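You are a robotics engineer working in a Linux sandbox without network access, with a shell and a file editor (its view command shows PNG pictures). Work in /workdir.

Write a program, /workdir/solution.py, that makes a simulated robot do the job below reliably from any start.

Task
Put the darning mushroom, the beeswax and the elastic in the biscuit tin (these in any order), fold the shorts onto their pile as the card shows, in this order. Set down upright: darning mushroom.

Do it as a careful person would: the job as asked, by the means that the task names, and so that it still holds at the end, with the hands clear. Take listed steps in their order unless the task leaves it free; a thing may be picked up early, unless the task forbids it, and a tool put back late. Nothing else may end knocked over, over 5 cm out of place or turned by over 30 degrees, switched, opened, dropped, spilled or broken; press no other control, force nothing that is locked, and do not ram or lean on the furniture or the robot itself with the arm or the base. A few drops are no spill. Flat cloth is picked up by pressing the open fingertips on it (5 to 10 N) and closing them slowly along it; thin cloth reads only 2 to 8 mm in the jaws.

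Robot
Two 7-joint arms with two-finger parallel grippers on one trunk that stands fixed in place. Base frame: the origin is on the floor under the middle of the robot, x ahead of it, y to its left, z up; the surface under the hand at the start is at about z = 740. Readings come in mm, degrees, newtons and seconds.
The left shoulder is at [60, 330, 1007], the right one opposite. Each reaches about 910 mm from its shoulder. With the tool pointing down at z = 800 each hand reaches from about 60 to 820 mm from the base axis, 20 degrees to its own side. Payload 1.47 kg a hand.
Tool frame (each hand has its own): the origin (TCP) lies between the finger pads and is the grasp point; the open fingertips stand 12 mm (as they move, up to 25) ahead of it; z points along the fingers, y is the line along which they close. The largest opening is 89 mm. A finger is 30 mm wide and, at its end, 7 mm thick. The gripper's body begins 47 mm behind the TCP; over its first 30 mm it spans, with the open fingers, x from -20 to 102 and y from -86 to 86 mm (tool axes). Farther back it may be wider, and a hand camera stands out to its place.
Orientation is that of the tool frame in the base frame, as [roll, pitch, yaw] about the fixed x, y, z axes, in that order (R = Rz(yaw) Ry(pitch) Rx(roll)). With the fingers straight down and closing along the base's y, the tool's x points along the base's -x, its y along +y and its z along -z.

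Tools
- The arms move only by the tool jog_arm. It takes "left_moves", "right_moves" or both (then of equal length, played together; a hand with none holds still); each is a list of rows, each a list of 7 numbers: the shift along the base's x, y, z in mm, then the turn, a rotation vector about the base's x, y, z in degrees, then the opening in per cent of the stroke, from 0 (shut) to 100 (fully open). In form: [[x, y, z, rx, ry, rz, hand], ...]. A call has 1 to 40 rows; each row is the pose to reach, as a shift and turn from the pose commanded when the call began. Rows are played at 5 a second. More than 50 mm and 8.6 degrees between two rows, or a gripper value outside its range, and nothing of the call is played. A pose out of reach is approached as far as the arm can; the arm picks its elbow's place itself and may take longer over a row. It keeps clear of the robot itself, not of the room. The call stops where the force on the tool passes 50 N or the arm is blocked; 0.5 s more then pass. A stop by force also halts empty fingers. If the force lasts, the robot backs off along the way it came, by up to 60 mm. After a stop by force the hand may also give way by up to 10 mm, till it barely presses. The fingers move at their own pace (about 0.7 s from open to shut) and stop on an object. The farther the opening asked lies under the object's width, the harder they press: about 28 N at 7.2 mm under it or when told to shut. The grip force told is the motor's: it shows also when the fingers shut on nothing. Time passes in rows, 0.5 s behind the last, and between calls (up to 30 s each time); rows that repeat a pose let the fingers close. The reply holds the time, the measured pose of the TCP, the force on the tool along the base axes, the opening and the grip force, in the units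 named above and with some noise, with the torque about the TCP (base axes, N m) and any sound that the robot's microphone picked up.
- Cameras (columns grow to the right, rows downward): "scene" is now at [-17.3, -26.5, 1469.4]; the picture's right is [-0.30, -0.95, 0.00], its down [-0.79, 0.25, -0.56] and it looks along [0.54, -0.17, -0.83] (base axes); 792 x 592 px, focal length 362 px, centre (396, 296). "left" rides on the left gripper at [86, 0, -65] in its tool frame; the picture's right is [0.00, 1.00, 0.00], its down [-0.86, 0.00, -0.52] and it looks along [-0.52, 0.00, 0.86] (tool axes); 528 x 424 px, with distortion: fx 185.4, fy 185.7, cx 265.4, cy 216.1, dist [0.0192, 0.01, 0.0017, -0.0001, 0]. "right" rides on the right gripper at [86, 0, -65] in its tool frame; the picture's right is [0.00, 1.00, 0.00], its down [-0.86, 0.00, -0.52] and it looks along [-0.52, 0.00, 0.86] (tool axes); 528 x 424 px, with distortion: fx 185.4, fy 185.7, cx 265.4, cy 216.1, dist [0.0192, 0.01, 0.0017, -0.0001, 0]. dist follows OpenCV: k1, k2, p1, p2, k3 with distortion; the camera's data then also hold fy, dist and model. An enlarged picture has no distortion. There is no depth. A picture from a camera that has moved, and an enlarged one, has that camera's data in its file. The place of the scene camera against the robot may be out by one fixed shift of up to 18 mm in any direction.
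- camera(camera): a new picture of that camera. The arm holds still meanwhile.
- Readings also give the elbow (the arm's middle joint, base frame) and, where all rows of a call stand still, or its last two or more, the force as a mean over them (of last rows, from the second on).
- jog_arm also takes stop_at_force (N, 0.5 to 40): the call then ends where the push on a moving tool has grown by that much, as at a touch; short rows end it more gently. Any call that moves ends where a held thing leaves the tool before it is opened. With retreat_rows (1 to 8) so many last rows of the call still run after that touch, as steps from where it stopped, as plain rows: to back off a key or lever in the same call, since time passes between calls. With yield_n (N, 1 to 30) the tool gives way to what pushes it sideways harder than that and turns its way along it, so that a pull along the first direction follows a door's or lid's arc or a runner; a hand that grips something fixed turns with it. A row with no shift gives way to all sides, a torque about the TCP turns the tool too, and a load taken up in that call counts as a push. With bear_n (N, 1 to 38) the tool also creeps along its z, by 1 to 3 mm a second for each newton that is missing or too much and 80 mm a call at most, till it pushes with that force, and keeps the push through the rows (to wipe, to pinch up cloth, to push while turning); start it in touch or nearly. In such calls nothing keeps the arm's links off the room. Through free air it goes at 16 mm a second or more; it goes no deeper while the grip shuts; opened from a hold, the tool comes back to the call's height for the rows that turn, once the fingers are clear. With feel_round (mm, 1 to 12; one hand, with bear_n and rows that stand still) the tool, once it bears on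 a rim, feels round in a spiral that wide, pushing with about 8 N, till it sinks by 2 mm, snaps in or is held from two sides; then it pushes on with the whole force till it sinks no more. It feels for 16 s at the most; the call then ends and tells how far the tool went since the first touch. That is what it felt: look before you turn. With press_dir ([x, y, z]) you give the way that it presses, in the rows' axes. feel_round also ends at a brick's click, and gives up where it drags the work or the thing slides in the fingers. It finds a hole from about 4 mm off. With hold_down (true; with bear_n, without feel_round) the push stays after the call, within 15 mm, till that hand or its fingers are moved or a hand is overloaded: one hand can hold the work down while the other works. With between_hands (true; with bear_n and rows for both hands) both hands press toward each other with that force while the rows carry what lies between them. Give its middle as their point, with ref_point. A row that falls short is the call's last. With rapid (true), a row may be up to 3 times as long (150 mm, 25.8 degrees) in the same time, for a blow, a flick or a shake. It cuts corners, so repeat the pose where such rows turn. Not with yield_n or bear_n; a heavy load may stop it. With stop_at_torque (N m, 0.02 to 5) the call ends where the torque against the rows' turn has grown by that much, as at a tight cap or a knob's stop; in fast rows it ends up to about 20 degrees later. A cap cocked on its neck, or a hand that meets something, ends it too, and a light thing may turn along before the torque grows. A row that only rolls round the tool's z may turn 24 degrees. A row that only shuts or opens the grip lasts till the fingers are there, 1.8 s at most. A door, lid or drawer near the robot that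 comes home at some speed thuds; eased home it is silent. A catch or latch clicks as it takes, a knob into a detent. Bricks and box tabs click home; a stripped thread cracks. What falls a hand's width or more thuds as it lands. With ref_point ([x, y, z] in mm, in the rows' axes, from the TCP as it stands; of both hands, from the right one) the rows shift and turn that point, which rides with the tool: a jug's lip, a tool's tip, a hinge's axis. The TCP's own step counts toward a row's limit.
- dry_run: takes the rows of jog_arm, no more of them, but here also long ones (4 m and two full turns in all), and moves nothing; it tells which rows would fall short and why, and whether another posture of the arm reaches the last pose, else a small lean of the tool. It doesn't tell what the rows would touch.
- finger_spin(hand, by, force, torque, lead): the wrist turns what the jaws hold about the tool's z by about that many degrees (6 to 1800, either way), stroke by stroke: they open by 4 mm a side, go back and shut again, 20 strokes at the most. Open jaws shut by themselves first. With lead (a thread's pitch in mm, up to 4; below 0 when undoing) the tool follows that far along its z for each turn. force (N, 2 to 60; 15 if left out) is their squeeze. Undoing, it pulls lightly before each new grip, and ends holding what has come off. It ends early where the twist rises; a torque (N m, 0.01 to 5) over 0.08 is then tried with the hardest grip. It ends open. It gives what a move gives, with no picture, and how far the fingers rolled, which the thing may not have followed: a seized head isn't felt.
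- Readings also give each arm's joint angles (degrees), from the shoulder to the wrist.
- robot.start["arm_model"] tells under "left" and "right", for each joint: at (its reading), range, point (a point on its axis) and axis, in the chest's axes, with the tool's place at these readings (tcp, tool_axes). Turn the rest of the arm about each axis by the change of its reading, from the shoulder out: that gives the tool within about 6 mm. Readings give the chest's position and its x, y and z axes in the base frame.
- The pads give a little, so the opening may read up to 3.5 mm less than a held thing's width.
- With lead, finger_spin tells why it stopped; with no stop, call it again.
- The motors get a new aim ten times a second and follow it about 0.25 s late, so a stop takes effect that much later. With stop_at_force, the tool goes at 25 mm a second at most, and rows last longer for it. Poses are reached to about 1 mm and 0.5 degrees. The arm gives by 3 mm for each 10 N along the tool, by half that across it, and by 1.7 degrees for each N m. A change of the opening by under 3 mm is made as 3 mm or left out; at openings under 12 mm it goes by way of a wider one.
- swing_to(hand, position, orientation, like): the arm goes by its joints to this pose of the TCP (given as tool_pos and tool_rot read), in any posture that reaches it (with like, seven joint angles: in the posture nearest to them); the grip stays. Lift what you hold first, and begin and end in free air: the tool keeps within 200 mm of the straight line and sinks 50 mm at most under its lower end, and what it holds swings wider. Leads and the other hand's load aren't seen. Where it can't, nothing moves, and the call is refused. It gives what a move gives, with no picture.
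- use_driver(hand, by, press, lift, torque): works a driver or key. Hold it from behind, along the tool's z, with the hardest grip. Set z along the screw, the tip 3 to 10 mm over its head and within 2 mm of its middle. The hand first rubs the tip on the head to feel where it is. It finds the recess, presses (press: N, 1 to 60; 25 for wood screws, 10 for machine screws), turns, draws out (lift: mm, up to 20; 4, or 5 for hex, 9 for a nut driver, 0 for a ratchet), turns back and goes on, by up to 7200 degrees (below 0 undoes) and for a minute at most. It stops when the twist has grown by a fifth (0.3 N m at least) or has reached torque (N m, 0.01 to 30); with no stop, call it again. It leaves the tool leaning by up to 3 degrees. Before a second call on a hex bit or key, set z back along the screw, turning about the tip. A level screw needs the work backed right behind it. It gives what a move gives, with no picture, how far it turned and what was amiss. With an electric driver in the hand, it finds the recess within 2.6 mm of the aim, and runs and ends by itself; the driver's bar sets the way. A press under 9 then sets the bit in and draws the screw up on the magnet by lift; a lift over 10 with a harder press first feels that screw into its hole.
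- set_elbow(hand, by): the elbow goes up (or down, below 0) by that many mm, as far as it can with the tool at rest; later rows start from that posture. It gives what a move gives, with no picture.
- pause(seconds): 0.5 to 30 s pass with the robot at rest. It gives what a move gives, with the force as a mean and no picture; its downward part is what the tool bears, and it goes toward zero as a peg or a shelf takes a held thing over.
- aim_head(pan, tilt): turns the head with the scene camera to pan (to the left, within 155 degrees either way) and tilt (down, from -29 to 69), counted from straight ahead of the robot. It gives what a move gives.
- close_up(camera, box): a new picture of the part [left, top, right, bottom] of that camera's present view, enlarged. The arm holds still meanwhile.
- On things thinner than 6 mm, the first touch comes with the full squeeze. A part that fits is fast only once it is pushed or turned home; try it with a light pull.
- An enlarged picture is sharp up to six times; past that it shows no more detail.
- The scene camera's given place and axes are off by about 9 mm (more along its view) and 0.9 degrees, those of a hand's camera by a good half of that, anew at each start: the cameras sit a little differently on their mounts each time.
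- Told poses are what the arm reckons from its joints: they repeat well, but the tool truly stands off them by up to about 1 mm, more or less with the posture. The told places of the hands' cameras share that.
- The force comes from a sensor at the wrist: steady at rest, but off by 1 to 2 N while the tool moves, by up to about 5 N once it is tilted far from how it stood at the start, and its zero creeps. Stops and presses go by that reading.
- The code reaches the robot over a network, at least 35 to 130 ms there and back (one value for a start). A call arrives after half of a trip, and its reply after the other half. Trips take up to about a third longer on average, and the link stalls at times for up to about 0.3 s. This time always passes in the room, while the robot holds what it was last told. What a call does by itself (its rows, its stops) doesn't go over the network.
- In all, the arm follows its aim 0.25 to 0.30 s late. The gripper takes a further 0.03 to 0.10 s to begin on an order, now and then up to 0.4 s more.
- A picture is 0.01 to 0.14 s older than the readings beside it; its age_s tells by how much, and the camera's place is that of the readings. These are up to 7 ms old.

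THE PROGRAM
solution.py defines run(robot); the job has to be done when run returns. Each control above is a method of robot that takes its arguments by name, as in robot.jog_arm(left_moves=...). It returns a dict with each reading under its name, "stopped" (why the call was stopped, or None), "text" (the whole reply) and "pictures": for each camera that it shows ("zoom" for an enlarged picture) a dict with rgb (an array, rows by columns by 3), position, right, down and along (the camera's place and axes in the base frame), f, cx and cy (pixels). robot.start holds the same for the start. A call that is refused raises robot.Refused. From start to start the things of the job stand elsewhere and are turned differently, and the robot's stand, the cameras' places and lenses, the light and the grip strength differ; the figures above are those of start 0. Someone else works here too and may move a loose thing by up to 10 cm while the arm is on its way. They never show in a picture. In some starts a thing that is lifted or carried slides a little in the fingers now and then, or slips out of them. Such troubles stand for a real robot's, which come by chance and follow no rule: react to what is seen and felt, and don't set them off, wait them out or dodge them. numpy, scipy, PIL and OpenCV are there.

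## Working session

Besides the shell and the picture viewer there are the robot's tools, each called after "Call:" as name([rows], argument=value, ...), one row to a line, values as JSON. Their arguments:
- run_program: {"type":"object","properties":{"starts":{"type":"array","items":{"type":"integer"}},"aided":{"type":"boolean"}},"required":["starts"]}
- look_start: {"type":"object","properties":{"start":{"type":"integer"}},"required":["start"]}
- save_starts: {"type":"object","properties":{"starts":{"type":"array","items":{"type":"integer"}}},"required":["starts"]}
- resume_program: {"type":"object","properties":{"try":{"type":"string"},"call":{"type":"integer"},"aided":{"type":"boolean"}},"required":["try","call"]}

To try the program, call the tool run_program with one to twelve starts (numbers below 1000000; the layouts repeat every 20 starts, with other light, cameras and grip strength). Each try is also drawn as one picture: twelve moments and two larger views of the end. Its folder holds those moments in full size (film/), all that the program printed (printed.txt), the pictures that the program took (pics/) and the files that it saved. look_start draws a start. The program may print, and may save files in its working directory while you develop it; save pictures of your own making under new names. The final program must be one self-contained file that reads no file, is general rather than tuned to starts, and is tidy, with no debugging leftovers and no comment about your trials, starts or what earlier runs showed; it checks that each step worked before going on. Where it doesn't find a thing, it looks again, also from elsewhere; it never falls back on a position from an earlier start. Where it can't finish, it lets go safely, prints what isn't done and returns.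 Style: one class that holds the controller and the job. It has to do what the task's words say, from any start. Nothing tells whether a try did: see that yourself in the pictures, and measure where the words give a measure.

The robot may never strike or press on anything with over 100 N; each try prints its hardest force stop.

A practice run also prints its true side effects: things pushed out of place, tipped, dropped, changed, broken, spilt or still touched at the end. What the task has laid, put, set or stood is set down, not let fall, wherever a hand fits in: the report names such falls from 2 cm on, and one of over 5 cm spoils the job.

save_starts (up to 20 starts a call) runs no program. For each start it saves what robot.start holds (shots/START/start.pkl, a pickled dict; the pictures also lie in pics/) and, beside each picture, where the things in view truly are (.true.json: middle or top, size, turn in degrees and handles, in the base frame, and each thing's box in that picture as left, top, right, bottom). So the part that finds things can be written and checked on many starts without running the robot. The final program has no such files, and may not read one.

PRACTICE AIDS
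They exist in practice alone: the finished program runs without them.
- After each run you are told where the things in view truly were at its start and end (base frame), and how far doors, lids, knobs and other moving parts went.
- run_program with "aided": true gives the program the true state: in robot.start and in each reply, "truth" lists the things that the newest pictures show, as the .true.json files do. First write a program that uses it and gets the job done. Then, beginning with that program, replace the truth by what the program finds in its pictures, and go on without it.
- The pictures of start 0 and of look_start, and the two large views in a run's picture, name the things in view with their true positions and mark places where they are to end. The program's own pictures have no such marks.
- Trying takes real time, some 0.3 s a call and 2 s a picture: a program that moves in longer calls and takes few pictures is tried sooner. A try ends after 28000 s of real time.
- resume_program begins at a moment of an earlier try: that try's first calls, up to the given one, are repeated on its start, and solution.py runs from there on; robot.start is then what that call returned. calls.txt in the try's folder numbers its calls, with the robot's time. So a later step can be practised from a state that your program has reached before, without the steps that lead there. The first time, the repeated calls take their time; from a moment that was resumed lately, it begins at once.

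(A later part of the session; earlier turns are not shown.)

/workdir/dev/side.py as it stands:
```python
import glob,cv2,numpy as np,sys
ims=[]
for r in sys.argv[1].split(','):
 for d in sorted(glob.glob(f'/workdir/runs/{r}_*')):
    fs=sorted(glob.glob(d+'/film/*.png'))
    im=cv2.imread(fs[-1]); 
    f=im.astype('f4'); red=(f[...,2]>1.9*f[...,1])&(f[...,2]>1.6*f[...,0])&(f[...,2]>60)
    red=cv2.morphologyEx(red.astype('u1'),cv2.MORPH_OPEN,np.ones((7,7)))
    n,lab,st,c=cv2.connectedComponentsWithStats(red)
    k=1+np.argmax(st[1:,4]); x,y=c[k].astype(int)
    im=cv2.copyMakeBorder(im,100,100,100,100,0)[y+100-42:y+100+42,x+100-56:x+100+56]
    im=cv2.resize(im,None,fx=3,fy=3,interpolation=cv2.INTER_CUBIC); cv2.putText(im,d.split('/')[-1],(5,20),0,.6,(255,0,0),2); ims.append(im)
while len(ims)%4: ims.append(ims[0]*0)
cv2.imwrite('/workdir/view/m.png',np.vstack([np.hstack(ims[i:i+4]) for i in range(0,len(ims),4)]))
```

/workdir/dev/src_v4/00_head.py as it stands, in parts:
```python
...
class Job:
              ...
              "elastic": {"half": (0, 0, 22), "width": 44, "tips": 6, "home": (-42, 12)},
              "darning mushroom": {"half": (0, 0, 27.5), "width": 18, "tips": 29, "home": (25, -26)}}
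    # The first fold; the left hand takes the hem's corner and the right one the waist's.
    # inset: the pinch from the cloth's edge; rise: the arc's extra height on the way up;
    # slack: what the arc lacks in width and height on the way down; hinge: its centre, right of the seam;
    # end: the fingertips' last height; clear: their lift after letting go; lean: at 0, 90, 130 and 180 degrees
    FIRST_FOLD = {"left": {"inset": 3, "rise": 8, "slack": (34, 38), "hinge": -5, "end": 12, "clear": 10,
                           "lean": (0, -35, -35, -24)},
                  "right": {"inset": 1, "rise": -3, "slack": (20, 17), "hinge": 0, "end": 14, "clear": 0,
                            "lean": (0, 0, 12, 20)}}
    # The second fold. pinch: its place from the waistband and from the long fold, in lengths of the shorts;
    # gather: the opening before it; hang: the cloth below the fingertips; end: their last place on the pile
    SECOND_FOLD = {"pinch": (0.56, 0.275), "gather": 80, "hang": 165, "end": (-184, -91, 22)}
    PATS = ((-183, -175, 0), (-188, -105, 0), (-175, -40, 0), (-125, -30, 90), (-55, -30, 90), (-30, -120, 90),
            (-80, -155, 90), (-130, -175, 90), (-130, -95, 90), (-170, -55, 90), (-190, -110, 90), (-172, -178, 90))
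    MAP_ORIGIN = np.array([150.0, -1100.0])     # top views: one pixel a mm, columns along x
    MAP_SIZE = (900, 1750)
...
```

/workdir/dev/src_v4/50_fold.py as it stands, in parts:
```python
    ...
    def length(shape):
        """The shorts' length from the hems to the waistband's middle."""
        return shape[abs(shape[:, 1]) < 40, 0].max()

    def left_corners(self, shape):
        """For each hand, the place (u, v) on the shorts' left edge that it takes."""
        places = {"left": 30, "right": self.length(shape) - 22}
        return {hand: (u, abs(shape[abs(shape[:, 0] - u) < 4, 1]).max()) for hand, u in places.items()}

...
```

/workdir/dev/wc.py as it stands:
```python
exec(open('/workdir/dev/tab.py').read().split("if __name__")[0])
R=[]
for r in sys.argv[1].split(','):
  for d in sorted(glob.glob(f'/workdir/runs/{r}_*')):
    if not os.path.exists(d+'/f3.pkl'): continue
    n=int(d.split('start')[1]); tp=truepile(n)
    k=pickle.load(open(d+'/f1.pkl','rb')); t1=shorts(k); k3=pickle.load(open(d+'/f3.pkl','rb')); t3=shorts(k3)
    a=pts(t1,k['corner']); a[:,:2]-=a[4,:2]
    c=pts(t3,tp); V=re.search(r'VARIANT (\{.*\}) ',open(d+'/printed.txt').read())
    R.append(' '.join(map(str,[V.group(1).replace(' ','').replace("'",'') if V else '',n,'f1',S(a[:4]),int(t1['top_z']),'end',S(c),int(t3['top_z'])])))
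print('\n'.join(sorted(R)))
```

Call:
run_program(starts=[9,29,49,7,27,47,6,26,46,0,20,40], aided=true)

```text
start 9: the program ran to its end; ended at 187 s after 99 calls; force stops 0; side effects: none; picture: runs/084_start9/film.png
truly, at the start (base frame, mm): darning mushroom middle [548.0, 212.0, 768.0], turned 148.0 degrees; biscuit tin top [695.0, 155.0, 744.0], turned -90.0 degrees; beeswax middle [496.0, 59.0, 750.0], turned -169.0 degrees; elastic middle [500.0, 123.0, 753.0], turned -38.0 degrees; red shorts middle [659.0, -230.0, 743.0], its own corners (two of the hem, then the upper outer ends) [[478.0, 10.0, 748.0], [478.0, -470.0, 748.0], [842.0, -378.0, 748.0], [841.0, -86.0, 752.0]], the middle of its top edge [842.0, -230.0, 742.0], 100% lying open; biscuit tin middle [695.0, 155.0, 757.0], turned -90.0 degrees
truly, at the end (base frame, mm): darning mushroom middle [548.0, 212.0, 768.0], turned 148.0 degrees; biscuit tin top [695.0, 155.0, 744.0], turned -90.0 degrees; beeswax middle [496.0, 59.0, 750.0], turned -169.0 degrees; elastic middle [500.0, 123.0, 753.0], turned -38.0 degrees; red shorts middle [671.0, -627.0, 781.0], its own corners (two of the hem, then the upper outer ends) [[721.0, -671.0, 772.0], [746.0, -737.0, 771.0], [782.0, -667.0, 774.0], [784.0, -666.0, 794.0]], the middle of its top edge [778.0, -522.0, 781.0], 30% lying open; folded red shorts middle [684.0, -640.0, 763.0], turned -86.0 degrees
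VARIANT {'wu': 62, 'hu': 30, 'r': {'slack': (26, 17)}} P2.3/2.7 2.3/2.7 2.3/2.7 P8.7 7.2 7.2 7.2 ext [-211. -216.] [-3. -2.] top 801.0 [[-70,-146,772],[-51,-214,771],[-9,-148,774],[-7,-147,794],[-1,-3,781]]
{}

start 29: the program ran to its end; ended at 197 s after 100 calls; force stops 0; side effects: none; picture: runs/084_start29/film.png
truly, at the start (base frame, mm): darning mushroom middle [548.0, 212.0, 768.0], turned 148.0 degrees; biscuit tin top [695.0, 155.0, 744.0], turned -90.0 degrees; beeswax middle [496.0, 59.0, 750.0], turned -169.0 degrees; elastic middle [500.0, 123.0, 753.0], turned -38.0 degrees; red shorts middle [659.0, -230.0, 743.0], its own corners (two of the hem, then the upper outer ends) [[478.0, 10.0, 748.0], [478.0, -470.0, 748.0], [842.0, -378.0, 748.0], [841.0, -86.0, 752.0]], the middle of its top edge [842.0, -230.0, 742.0], 100% lying open
truly, at the end (base frame, mm): darning mushroom middle [548.0, 212.0, 768.0], turned 148.0 degrees; biscuit tin top [695.0, 155.0, 744.0], turned -90.0 degrees; beeswax middle [496.0, 59.0, 750.0], turned -169.0 degrees; elastic middle [500.0, 123.0, 753.0], turned -38.0 degrees; red shorts middle [667.0, -623.0, 781.0], its own corners (two of the hem, then the upper outer ends) [[706.0, -712.0, 772.0], [742.0, -736.0, 774.0], [781.0, -661.0, 775.0], [782.0, -652.0, 794.0]], the middle of its top edge [773.0, -517.0, 776.0], 30% lying open; folded red shorts middle [684.0, -640.0, 763.0], turned -86.0 degrees
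VARIANT {'wu': 55, 'hu': 60, 'r': {'slack': (26, 17)}} P7.2/2.7 2.4/2.7 2.4/2.7 P10.5 9.6 8.7 8.7 ext [-219. -217.] [-3.  1.] top 801.0 [[-88,-188,772],[-54,-215,774],[-9,-143,775],[-7,-134,794],[-5,0,776]]
{}

start 49: the program ran to its end; ended at 194 s after 100 calls; force stops 0; side effects: none; picture: runs/084_start49/film.png
truly, at the start (base frame, mm): darning mushroom middle [548.0, 212.0, 768.0], turned 148.0 degrees; biscuit tin top [695.0, 155.0, 744.0], turned -90.0 degrees; beeswax middle [496.0, 59.0, 750.0], turned -169.0 degrees; elastic middle [500.0, 123.0, 753.0], turned -38.0 degrees; red shorts middle [659.0, -230.0, 743.0], its own corners (two of the hem, then the upper outer ends) [[478.0, 10.0, 748.0], [478.0, -470.0, 748.0], [842.0, -378.0, 748.0], [841.0, -86.0, 752.0]], the middle of its top edge [842.0, -230.0, 742.0], 100% lying open; biscuit tin middle [695.0, 155.0, 757.0], turned -90.0 degrees
truly, at the end (base frame, mm): darning mushroom middle [548.0, 212.0, 768.0], turned 148.0 degrees; biscuit tin top [695.0, 155.0, 744.0], turned -90.0 degrees; beeswax middle [496.0, 59.0, 750.0], turned -169.0 degrees; elastic middle [500.0, 123.0, 753.0], turned -38.0 degrees; red shorts middle [673.0, -627.0, 782.0], its own corners (two of the hem, then the upper outer ends) [[714.0, -690.0, 772.0], [740.0, -743.0, 771.0], [789.0, -663.0, 775.0], [785.0, -657.0, 795.0]], the middle of its top edge [778.0, -518.0, 777.0], 30% lying open; folded red shorts middle [684.0, -640.0, 763.0], turned -86.0 degrees
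VARIANT {'wu': 68, 'hu': 85, 'r': {'slack': (26, 17)}} P4.8/3.3 2.4/2.7 2.4/2.7 P7.2 7.2 7.2 7.2 ext [-212. -218.] [-1. -1.] top 802.0 [[-80,-168,772],[-58,-223,771],[-3,-148,775],[-6,-141,795],[-2,-2,777]]
{}

start 7: the program ran to its end; ended at 194 s after 99 calls; force stops 0; side effects: none; picture: runs/084_start7/film.png
truly, at the start (base frame, mm): darning mushroom middle [559.0, 373.0, 768.0], turned -109.0 degrees; biscuit tin top [695.0, 205.0, 744.0], turned -90.0 degrees; beeswax middle [507.0, 201.0, 750.0], turned 89.0 degrees; elastic middle [544.0, 119.0, 753.0], turned -4.0 degrees; red shorts middle [659.0, -180.0, 743.0], its own corners (two of the hem, then the upper outer ends) [[478.0, 60.0, 748.0], [478.0, -420.0, 748.0], [842.0, -328.0, 748.0], [841.0, -36.0, 752.0]], the middle of its top edge [842.0, -180.0, 742.0], 100% lying open; biscuit tin middle [695.0, 205.0, 757.0], turned -90.0 degrees
truly, at the end (base frame, mm): darning mushroom middle [559.0, 373.0, 768.0], turned -109.0 degrees; biscuit tin top [695.0, 205.0, 744.0], turned -90.0 degrees; beeswax middle [507.0, 201.0, 750.0], turned 89.0 degrees; elastic middle [544.0, 119.0, 753.0], turned -4.0 degrees; red shorts middle [642.0, -566.0, 782.0], its own corners (two of the hem, then the upper outer ends) [[667.0, -638.0, 772.0], [717.0, -673.0, 778.0], [753.0, -600.0, 774.0], [753.0, -604.0, 789.0]], the middle of its top edge [746.0, -458.0, 785.0], 30% lying open; folded red shorts middle [655.0, -581.0, 763.0], turned -87.0 degrees; folded red shorts middle [641.0, -595.0, 747.0], turned -90.0 degrees
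VARIANT {'wu': 55, 'hu': 60, 'r': {'slack': (26, 17)}} P4.8/4.4 2.2/3.0 2.2/3.0 P7.8 7.8 7.0 7.8 ext [-213. -218.] [-3. -0.] top 803.0 [[-97,-173,772],[-49,-210,778],[-9,-140,774],[-9,-144,789],[-8,2,785]]
{}

start 27: the program ran to its end; ended at 44 s after 28 calls; force stops 0; side effects: none; picture: runs/084_start27/film.png
truly, at the start (base frame, mm): darning mushroom middle [559.0, 373.0, 768.0], turned -109.0 degrees; biscuit tin top [695.0, 205.0, 744.0], turned -90.0 degrees; beeswax middle [507.0, 201.0, 750.0], turned 89.0 degrees; elastic middle [544.0, 119.0, 753.0], turned -4.0 degrees; red shorts middle [659.0, -180.0, 743.0], its own corners (two of the hem, then the upper outer ends) [[478.0, 60.0, 748.0], [478.0, -420.0, 748.0], [842.0, -328.0, 748.0], [841.0, -36.0, 752.0]], the middle of its top edge [842.0, -180.0, 742.0], 100% lying open; biscuit tin middle [695.0, 205.0, 757.0], turned -90.0 degrees
truly, at the end (base frame, mm): darning mushroom middle [559.0, 373.0, 768.0], turned -109.0 degrees; biscuit tin top [695.0, 205.0, 744.0], turned -90.0 degrees; beeswax middle [507.0, 201.0, 750.0], turned 89.0 degrees; elastic middle [544.0, 119.0, 753.0], turned -4.0 degrees; red shorts middle [659.0, -180.0, 743.0], its own corners (two of the hem, then the upper outer ends) [[478.0, 60.0, 748.0], [478.0, -420.0, 748.0], [842.0, -328.0, 748.0], [841.0, -36.0, 752.0]], the middle of its top edge [842.0, -180.0, 742.0], 100% lying open; folded red shorts middle [655.0, -581.0, 763.0], turned -87.0 degrees; folded red shorts middle [641.0, -595.0, 747.0], turned -90.0 degrees
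VARIANT {'wu': 68, 'hu': 85, 'r': {'slack': (26, 17)}} REFUSED swing_to it found no way there; nothing moved
!! 23 right hand out of reach, approached as far as the arm can: row 19 (row 19: the arm would meet the other arm; short by 18.0 mm and 2.0 degree
{'fold': Failed('the right hand did not get to [721.  -8. 910.]')}

start 47: the program ran to its end; ended at 191 s after 100 calls; force stops 0; side effects: none; picture: runs/084_start47/film.png
truly, at the start (base frame, mm): darning mushroom middle [559.0, 373.0, 768.0], turned -109.0 degrees; biscuit tin top [695.0, 205.0, 744.0], turned -90.0 degrees; beeswax middle [507.0, 201.0, 750.0], turned 89.0 degrees; elastic middle [544.0, 119.0, 753.0], turned -4.0 degrees; red shorts middle [659.0, -180.0, 743.0], its own corners (two of the hem, then the upper outer ends) [[478.0, 60.0, 748.0], [478.0, -420.0, 748.0], [842.0, -328.0, 748.0], [841.0, -35.0, 752.0]], the middle of its top edge [842.0, -180.0, 742.0], 100% lying open
truly, at the end (base frame, mm): darning mushroom middle [559.0, 373.0, 768.0], turned -109.0 degrees; biscuit tin top [695.0, 205.0, 744.0], turned -90.0 degrees; beeswax middle [507.0, 201.0, 750.0], turned 89.0 degrees; elastic middle [544.0, 119.0, 753.0], turned -4.0 degrees; red shorts middle [645.0, -564.0, 781.0], its own corners (two of the hem, then the upper outer ends) [[685.0, -668.0, 772.0], [720.0, -678.0, 774.0], [762.0, -605.0, 775.0], [756.0, -596.0, 792.0]], the middle of its top edge [751.0, -458.0, 776.0], 31% lying open; folded red shorts middle [655.0, -581.0, 763.0], turned -87.0 degrees; folded red shorts middle [641.0, -595.0, 747.0], turned -90.0 degrees
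VARIANT {'wu': 62, 'hu': 30, 'r': {'slack': (26, 17)}} P8.0/6.4 2.4/2.4 2.4/2.4 P8.0 8.0 8.0 8.0 ext [-216. -219.] [-1.  1.] top 800.0 [[-80,-202,772],[-46,-214,774],[0,-144,775],[-5,-134,792],[-2,3,776]]
{}

start 6: the program ran to its end; ended at 189 s after 100 calls; force stops 0; side effects: none; picture: runs/084_start6/film.png
truly, at the start (base frame, mm): darning mushroom middle [517.0, 391.0, 768.0], turned -48.0 degrees; biscuit tin top [645.0, 255.0, 744.0], turned -90.0 degrees; beeswax middle [467.0, 311.0, 750.0], turned 94.0 degrees; elastic middle [464.0, 183.0, 753.0], turned -50.0 degrees; red shorts middle [609.0, -130.0, 743.0], its own corners (two of the hem, then the upper outer ends) [[428.0, 110.0, 748.0], [428.0, -370.0, 748.0], [792.0, -278.0, 748.0], [791.0, 15.0, 752.0]], the middle of its top edge [792.0, -130.0, 742.0], 100% lying open; biscuit tin middle [645.0, 255.0, 757.0], turned -90.0 degrees
truly, at the end (base frame, mm): darning mushroom middle [517.0, 391.0, 768.0], turned -48.0 degrees; biscuit tin top [645.0, 255.0, 744.0], turned -90.0 degrees; beeswax middle [467.0, 311.0, 750.0], turned 94.0 degrees; elastic middle [464.0, 183.0, 753.0], turned -50.0 degrees; red shorts middle [656.0, -522.0, 782.0], its own corners (two of the hem, then the upper outer ends) [[647.0, -627.0, 772.0], [655.0, -651.0, 785.0], [737.0, -613.0, 774.0], [734.0, -616.0, 790.0]], the middle of its top edge [804.0, -487.0, 781.0], 30% lying open; folded red shorts middle [662.0, -549.0, 763.0], turned -114.0 degrees; folded red shorts middle [655.0, -536.0, 747.0], turned -117.0 degrees
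VARIANT {'wu': 55, 'hu': 60, 'r': {'slack': (26, 17)}} P4.8/2.7 2.3/2.7 2.3/2.7 P7.6 7.1 7.1 7.1 ext [-220. -218.] [-0.  4.] top 800.0 [[-88,-192,772],[-71,-211,785],[-11,-143,774],[-13,-147,790],[-1,-1,781]]
{}

start 26: the program ran to its end; ended at 47 s after 28 calls; force stops 0; side effects: none; picture: runs/084_start26/film.png
truly, at the start (base frame, mm): darning mushroom middle [517.0, 390.0, 768.0], turned -48.0 degrees; biscuit tin top [645.0, 255.0, 744.0], turned -90.0 degrees; beeswax middle [467.0, 310.0, 750.0], turned 94.0 degrees; elastic middle [464.0, 183.0, 753.0], turned -50.0 degrees; red shorts middle [609.0, -130.0, 743.0], its own corners (two of the hem, then the upper outer ends) [[428.0, 110.0, 748.0], [428.0, -370.0, 748.0], [792.0, -278.0, 748.0], [791.0, 14.0, 752.0]], the middle of its top edge [792.0, -130.0, 742.0], 100% lying open; biscuit tin middle [645.0, 255.0, 757.0], turned -90.0 degrees
truly, at the end (base frame, mm): darning mushroom middle [517.0, 390.0, 768.0], turned -48.0 degrees; biscuit tin top [645.0, 255.0, 744.0], turned -90.0 degrees; beeswax middle [467.0, 310.0, 750.0], turned 94.0 degrees; elastic middle [464.0, 183.0, 753.0], turned -50.0 degrees; red shorts middle [609.0, -130.0, 743.0], its own corners (two of the hem, then the upper outer ends) [[428.0, 110.0, 748.0], [428.0, -370.0, 748.0], [792.0, -278.0, 748.0], [791.0, 14.0, 752.0]], the middle of its top edge [792.0, -130.0, 742.0], 100% lying open; folded red shorts middle [662.0, -549.0, 763.0], turned -114.0 degrees; folded red shorts middle [655.0, -536.0, 747.0], turned -117.0 degrees
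VARIANT {'wu': 68, 'hu': 85, 'r': {'slack': (26, 17)}} REFUSED swing_to it found no way there; nothing moved
!! 23 right hand out of reach, approached as far as the arm can: row 19 (row 19: the arm would meet the other arm; short by 6.0 mm and 1.0 degrees
{'fold': Failed('the right hand did not get to [666.  40. 910.]')}

start 46: the program ran to its end; ended at 193 s after 100 calls; force stops 0; side effects: none; picture: runs/084_start46/film.png
truly, at the start (base frame, mm): darning mushroom middle [517.0, 390.0, 768.0], turned -48.0 degrees; biscuit tin top [645.0, 255.0, 744.0], turned -90.0 degrees; beeswax middle [467.0, 310.0, 750.0], turned 94.0 degrees; elastic middle [464.0, 183.0, 753.0], turned -50.0 degrees; red shorts middle [609.0, -130.0, 743.0], its own corners (two of the hem, then the upper outer ends) [[428.0, 110.0, 748.0], [428.0, -370.0, 748.0], [792.0, -278.0, 748.0], [791.0, 14.0, 752.0]], the middle of its top edge [792.0, -130.0, 742.0], 100% lying open; biscuit tin middle [645.0, 255.0, 757.0], turned -90.0 degrees
truly, at the end (base frame, mm): darning mushroom middle [517.0, 390.0, 768.0], turned -48.0 degrees; biscuit tin top [645.0, 255.0, 744.0], turned -90.0 degrees; beeswax middle [467.0, 310.0, 750.0], turned 94.0 degrees; elastic middle [464.0, 183.0, 753.0], turned -50.0 degrees; red shorts middle [659.0, -527.0, 781.0], its own corners (two of the hem, then the upper outer ends) [[652.0, -636.0, 772.0], [672.0, -655.0, 780.0], [748.0, -610.0, 774.0], [742.0, -613.0, 790.0]], the middle of its top edge [802.0, -480.0, 784.0], 31% lying open; folded red shorts middle [662.0, -549.0, 763.0], turned -114.0 degrees; folded red shorts middle [655.0, -536.0, 747.0], turned -117.0 degrees
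VARIANT {'wu': 62, 'hu': 30, 'r': {'slack': (26, 17)}} P2.4/3.2 2.4/3.2 2.4/2.8 P8.0 7.2 7.2 7.2 ext [-213. -217.] [-3.  1.] top 797.0 [[-79,-199,772],[-53,-208,780],[-1,-137,774],[-5,-142,790],[-3,3,784]]
{}

start 0: the program ran to its end; ended at 192 s after 100 calls; force stops 0; side effects: none; picture: runs/084_start0/film.png
truly, at the start (base frame, mm): darning mushroom middle [369.0, 120.0, 768.0], turned 37.0 degrees; biscuit tin top [595.0, 55.0, 744.0], turned -90.0 degrees; beeswax middle [430.0, -31.0, 750.0], turned 159.0 degrees; elastic middle [362.0, 13.0, 753.0], turned 163.0 degrees; red shorts middle [559.0, -330.0, 743.0], its own corners (two of the hem, then the upper outer ends) [[378.0, -90.0, 748.0], [378.0, -570.0, 748.0], [742.0, -478.0, 748.0], [741.0, -186.0, 752.0]], the middle of its top edge [742.0, -330.0, 742.0], 100% lying open; card middle [868.0, -289.0, 873.0], turned -90.0 degrees; biscuit tin middle [595.0, 55.0, 757.0], turned -90.0 degrees
truly, at the end (base frame, mm): darning mushroom middle [369.0, 120.0, 768.0], turned 37.0 degrees; biscuit tin top [595.0, 55.0, 744.0], turned -90.0 degrees; beeswax middle [365.0, -50.0, 750.0], turned 157.0 degrees; elastic middle [362.0, 13.0, 753.0], turned 163.0 degrees; red shorts middle [594.0, -714.0, 782.0], its own corners (two of the hem, then the upper outer ends) [[626.0, -787.0, 772.0], [635.0, -840.0, 772.0], [692.0, -779.0, 775.0], [692.0, -780.0, 794.0]], the middle of its top edge [727.0, -640.0, 780.0], 30% lying open; folded red shorts middle [607.0, -729.0, 763.0], turned -99.0 degrees; folded red shorts middle [593.0, -729.0, 747.0], turned -101.0 degrees
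VARIANT {'wu': 68, 'hu': 85, 'r': {'slack': (26, 17)}} P4.4/5.6 2.3/2.3 2.3/2.3 P7.5 7.5 7.5 7.5 ext [-219. -217.] [-1.  0.] top 801.0 [[-78,-169,772],[-61,-220,772],[-13,-151,775],[-13,-152,794],[0,-9,780]]
{}

start 20: the program ran to its end; ended at 191 s after 100 calls; force stops 0; side effects: none; picture: runs/084_start20/film.png
truly, at the start (base frame, mm): darning mushroom middle [369.0, 120.0, 768.0], turned 37.0 degrees; biscuit tin top [595.0, 55.0, 744.0], turned -90.0 degrees; beeswax middle [430.0, -31.0, 750.0], turned 159.0 degrees; elastic middle [362.0, 13.0, 753.0], turned 163.0 degrees; red shorts middle [559.0, -330.0, 743.0], its own corners (two of the hem, then the upper outer ends) [[378.0, -90.0, 748.0], [378.0, -570.0, 748.0], [742.0, -478.0, 748.0], [741.0, -186.0, 752.0]], the middle of its top edge [742.0, -330.0, 742.0], 100% lying open; biscuit tin middle [595.0, 55.0, 757.0], turned -90.0 degrees
truly, at the end (base frame, mm): darning mushroom middle [369.0, 120.0, 768.0], turned 37.0 degrees; biscuit tin top [595.0, 55.0, 744.0], turned -90.0 degrees; beeswax middle [430.0, -31.0, 750.0], turned 159.0 degrees; elastic middle [362.0, 13.0, 753.0], turned 163.0 degrees; red shorts middle [599.0, -705.0, 781.0], its own corners (two of the hem, then the upper outer ends) [[638.0, -812.0, 772.0], [662.0, -823.0, 775.0], [695.0, -768.0, 773.0], [697.0, -773.0, 791.0]], the middle of its top edge [725.0, -629.0, 781.0], 31% lying open; folded red shorts middle [607.0, -729.0, 763.0], turned -99.0 degrees; folded red shorts middle [593.0, -729.0, 747.0], turned -101.0 degrees
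VARIANT {'wu': 62, 'hu': 30, 'r': {'slack': (26, 17)}} P7.2/4.4 2.4/2.4 2.4/2.4 P14.0 14.0 8.4 8.4 ext [-215. -218.] [-2.  8.] top 796.0 [[-64,-192,772],[-39,-200,775],[-14,-141,773],[-11,-145,791],[-5,0,781]]
{}

start 40: the program ran to its end; ended at 189 s after 100 calls; force stops 0; side effects: none; picture: runs/084_start40/film.png
truly, at the start (base frame, mm): darning mushroom middle [369.0, 120.0, 768.0], turned 37.0 degrees; biscuit tin top [595.0, 55.0, 744.0], turned -90.0 degrees; beeswax middle [430.0, -31.0, 750.0], turned 159.0 degrees; elastic middle [362.0, 13.0, 753.0], turned 163.0 degrees; red shorts middle [559.0, -330.0, 743.0], its own corners (two of the hem, then the upper outer ends) [[378.0, -90.0, 748.0], [378.0, -570.0, 748.0], [742.0, -478.0, 748.0], [741.0, -186.0, 752.0]], the middle of its top edge [742.0, -330.0, 742.0], 100% lying open; biscuit tin middle [595.0, 55.0, 757.0], turned -90.0 degrees
truly, at the end (base frame, mm): darning mushroom middle [369.0, 120.0, 768.0], turned 37.0 degrees; biscuit tin top [595.0, 55.0, 744.0], turned -90.0 degrees; beeswax middle [430.0, -31.0, 750.0], turned 159.0 degrees; elastic middle [362.0, 13.0, 753.0], turned 163.0 degrees; red shorts middle [600.0, -709.0, 781.0], its own corners (two of the hem, then the upper outer ends) [[621.0, -788.0, 772.0], [639.0, -839.0, 776.0], [700.0, -772.0, 775.0], [698.0, -774.0, 794.0]], the middle of its top edge [731.0, -633.0, 780.0], 30% lying open; folded red shorts middle [607.0, -729.0, 763.0], turned -99.0 degrees; folded red shorts middle [593.0, -729.0, 747.0], turned -101.0 degrees
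VARIANT {'wu': 55, 'hu': 60, 'r': {'slack': (26, 17)}} P6.8/6.5 2.4/2.4 2.4/2.4 P8.1 8.1 8.1 8.1 ext [-214. -218.] [2. 3.] top 798.0 [[-85,-171,772],[-60,-219,776],[-9,-144,775],[-11,-146,794],[1,-2,780]]
{}
```

```bash
cd /workdir && python3 dev/wc.py 083,084 | grep wu; python3 dev/side.py 084
```

```text
{wu:55,hu:60,r:{slack:(26,17)}} 29 f1 [[-347,-233,766],[-363,-232,742],[1,-138,745],[-8,-146,756]] 770 end [[-89,-188,772],[-55,-215,774],[-11,-143,775],[-9,-134,794],[-9,1,776]] 801
{wu:55,hu:60,r:{slack:(26,17)}} 40 f1 [[-357,-233,760],[-365,-233,742],[-1,-139,745],[-3,-143,764]] 771 end [[-83,-171,772],[-57,-219,776],[-7,-143,775],[-9,-145,794],[1,-1,780]] 798
{wu:55,hu:60,r:{slack:(26,17)}} 6 f1 [[-353,-227,759],[-364,-229,742],[0,-137,745],[-8,-146,755]] 770 end [[-88,-192,772],[-71,-211,785],[-11,-143,774],[-13,-147,790],[-1,-1,781]] 800
{wu:55,hu:60,r:{slack:(26,17)}} 7 f1 [[-338,-247,765],[-363,-224,742],[2,-133,744],[-6,-146,750]] 765 end [[-97,-173,772],[-49,-210,778],[-9,-139,774],[-9,-143,789],[-9,3,785]] 803
{wu:55} 46 f1 [[-353,-223,754],[-364,-221,742],[-1,-132,744],[-9,-147,753]] 766 end [[-81,-157,772],[-51,-214,770],[-8,-139,774],[-9,-148,789],[-5,0,785]] 798
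{wu:55} 47 f1 [[-353,-228,755],[-363,-225,742],[2,-134,745],[-8,-146,751]] 768 end [[-86,-206,772],[-57,-206,773],[-9,-139,774],[-7,-135,789],[-8,6,779]] 801
{wu:55} 9 f1 [[-353,-232,754],[-360,-228,742],[2,-132,745],[-5,-147,752]] 768 end [[-75,-181,772],[-53,-214,774],[-10,-141,774],[-7,-143,790],[-6,2,779]] 797
{wu:62,hu:30,r:{slack:(26,17)}} 20 f1 [[-359,-229,757],[-366,-227,742],[-1,-136,744],[-4,-144,763]] 769 end [[-62,-192,772],[-37,-199,775],[-13,-140,773],[-10,-144,791],[-5,2,781]] 796
{wu:62,hu:30,r:{slack:(26,17)}} 46 f1 [[-350,-230,754],[-360,-232,742],[3,-135,744],[-5,-147,757]] 765 end [[-80,-199,772],[-54,-208,780],[-3,-136,774],[-7,-141,790],[-6,5,784]] 797
{wu:62,hu:30,r:{slack:(26,17)}} 47 f1 [[-352,-236,755],[-359,-240,742],[4,-142,744],[-4,-144,763]] 770 end [[-81,-203,772],[-46,-215,774],[0,-145,775],[-6,-135,792],[-4,3,776]] 800
{wu:62,hu:30,r:{slack:(26,17)}} 9 f1 [[-347,-237,755],[-362,-226,742],[3,-133,744],[-6,-146,754]] 766 end [[-71,-149,772],[-51,-216,771],[-10,-149,774],[-8,-148,794],[-4,-4,781]] 801
{wu:68,hu:85,r:{slack:(26,17)}} 0 f1 [[-350,-238,763],[-361,-237,742],[2,-138,745],[-1,-144,764]] 771 end [[-78,-169,772],[-61,-220,772],[-14,-151,775],[-14,-152,794],[-1,-8,780]] 801
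{wu:68,hu:85,r:{slack:(26,17)}} 49 f1 [[-349,-235,763],[-365,-227,742],[-1,-135,746],[-14,-145,757]] 770 end [[-80,-167,772],[-57,-222,771],[-3,-145,775],[-6,-139,795],[-4,0,777]] 802
```

View /workdir/view/m.png

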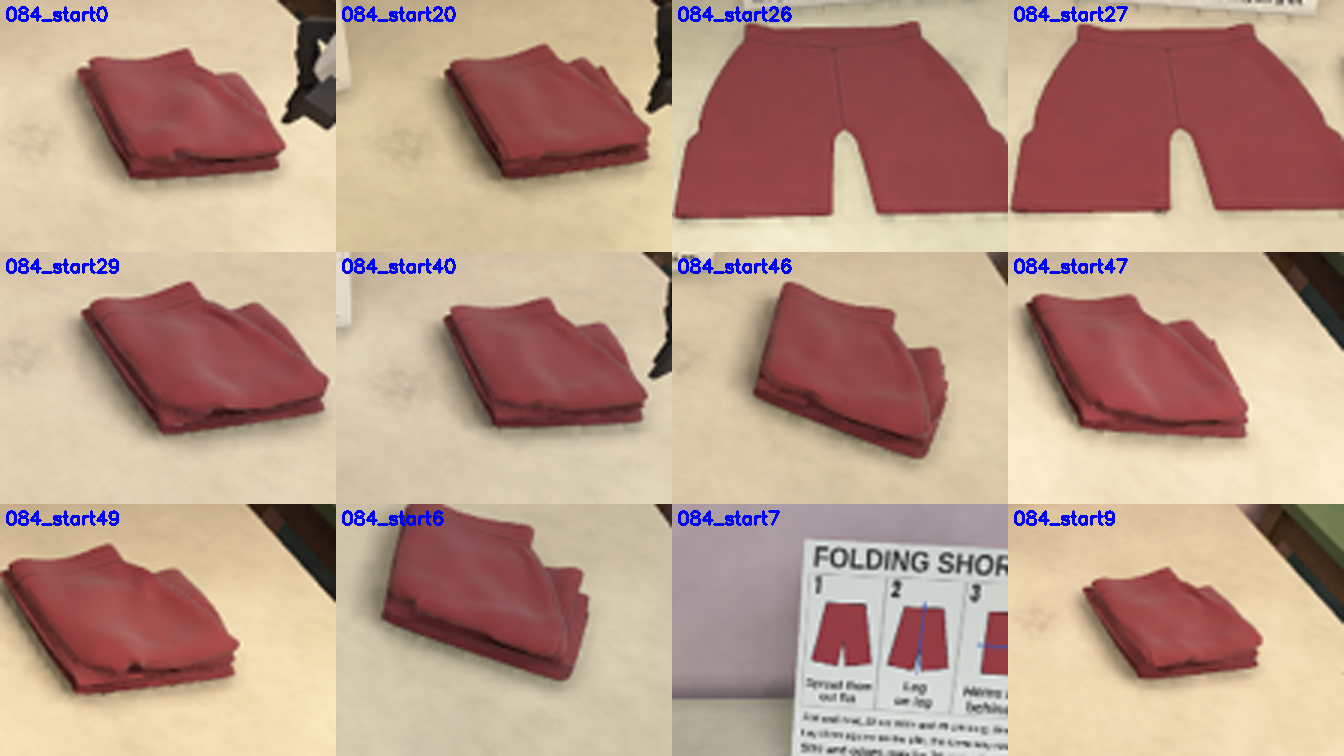

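```bash
cd /workdir && python3 - <<'EOF'
p='src/50_fold.py'; s=open(p).read()
s=s.replace('''        """For each hand, the place (u, v) on the shorts' left edge that it takes."""
        places = {"left": 30, "right": self.length(shape) - 22}''','''        """For each hand, its place (u, v) on the shorts' left edge; short of the waistband, which keeps a crease."""
        places = {"left": 30, "right": self.length(shape) - 57}''')
open(p,'w').write(s)
p='src/00_head.py'; s=open(p).read()
s=s.replace('"slack": (20, 17)','"slack": (23, 17)')
open(p,'w').write(s)
EOF
cat src/[0-9]*.py > solution.py && python3 -m py_compile solution.py && cp solution.py dev/final_085.py && cp -r src dev/src_v5 && awk 'length>120' solution.py; diff dev/final_082.py solution.py; md5sum solution.py
```

```text
47c47
<                   "right": {"inset": 1, "rise": -3, "slack": (20, 17), "hinge": 0, "end": 14, "clear": 0,
---
>                   "right": {"inset": 1, "rise": -3, "slack": (23, 17), "hinge": 0, "end": 14, "clear": 0,
759,760c759,760
<         """For each hand, the place (u, v) on the shorts' left edge that it takes."""
<         places = {"left": 30, "right": self.length(shape) - 22}
---
>         """For each hand, its place (u, v) on the shorts' left edge; short of the waistband, which keeps a crease."""
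>         places = {"left": 30, "right": self.length(shape) - 57}
9f3228586946580fdfbde976298f72a0  solution.py
```

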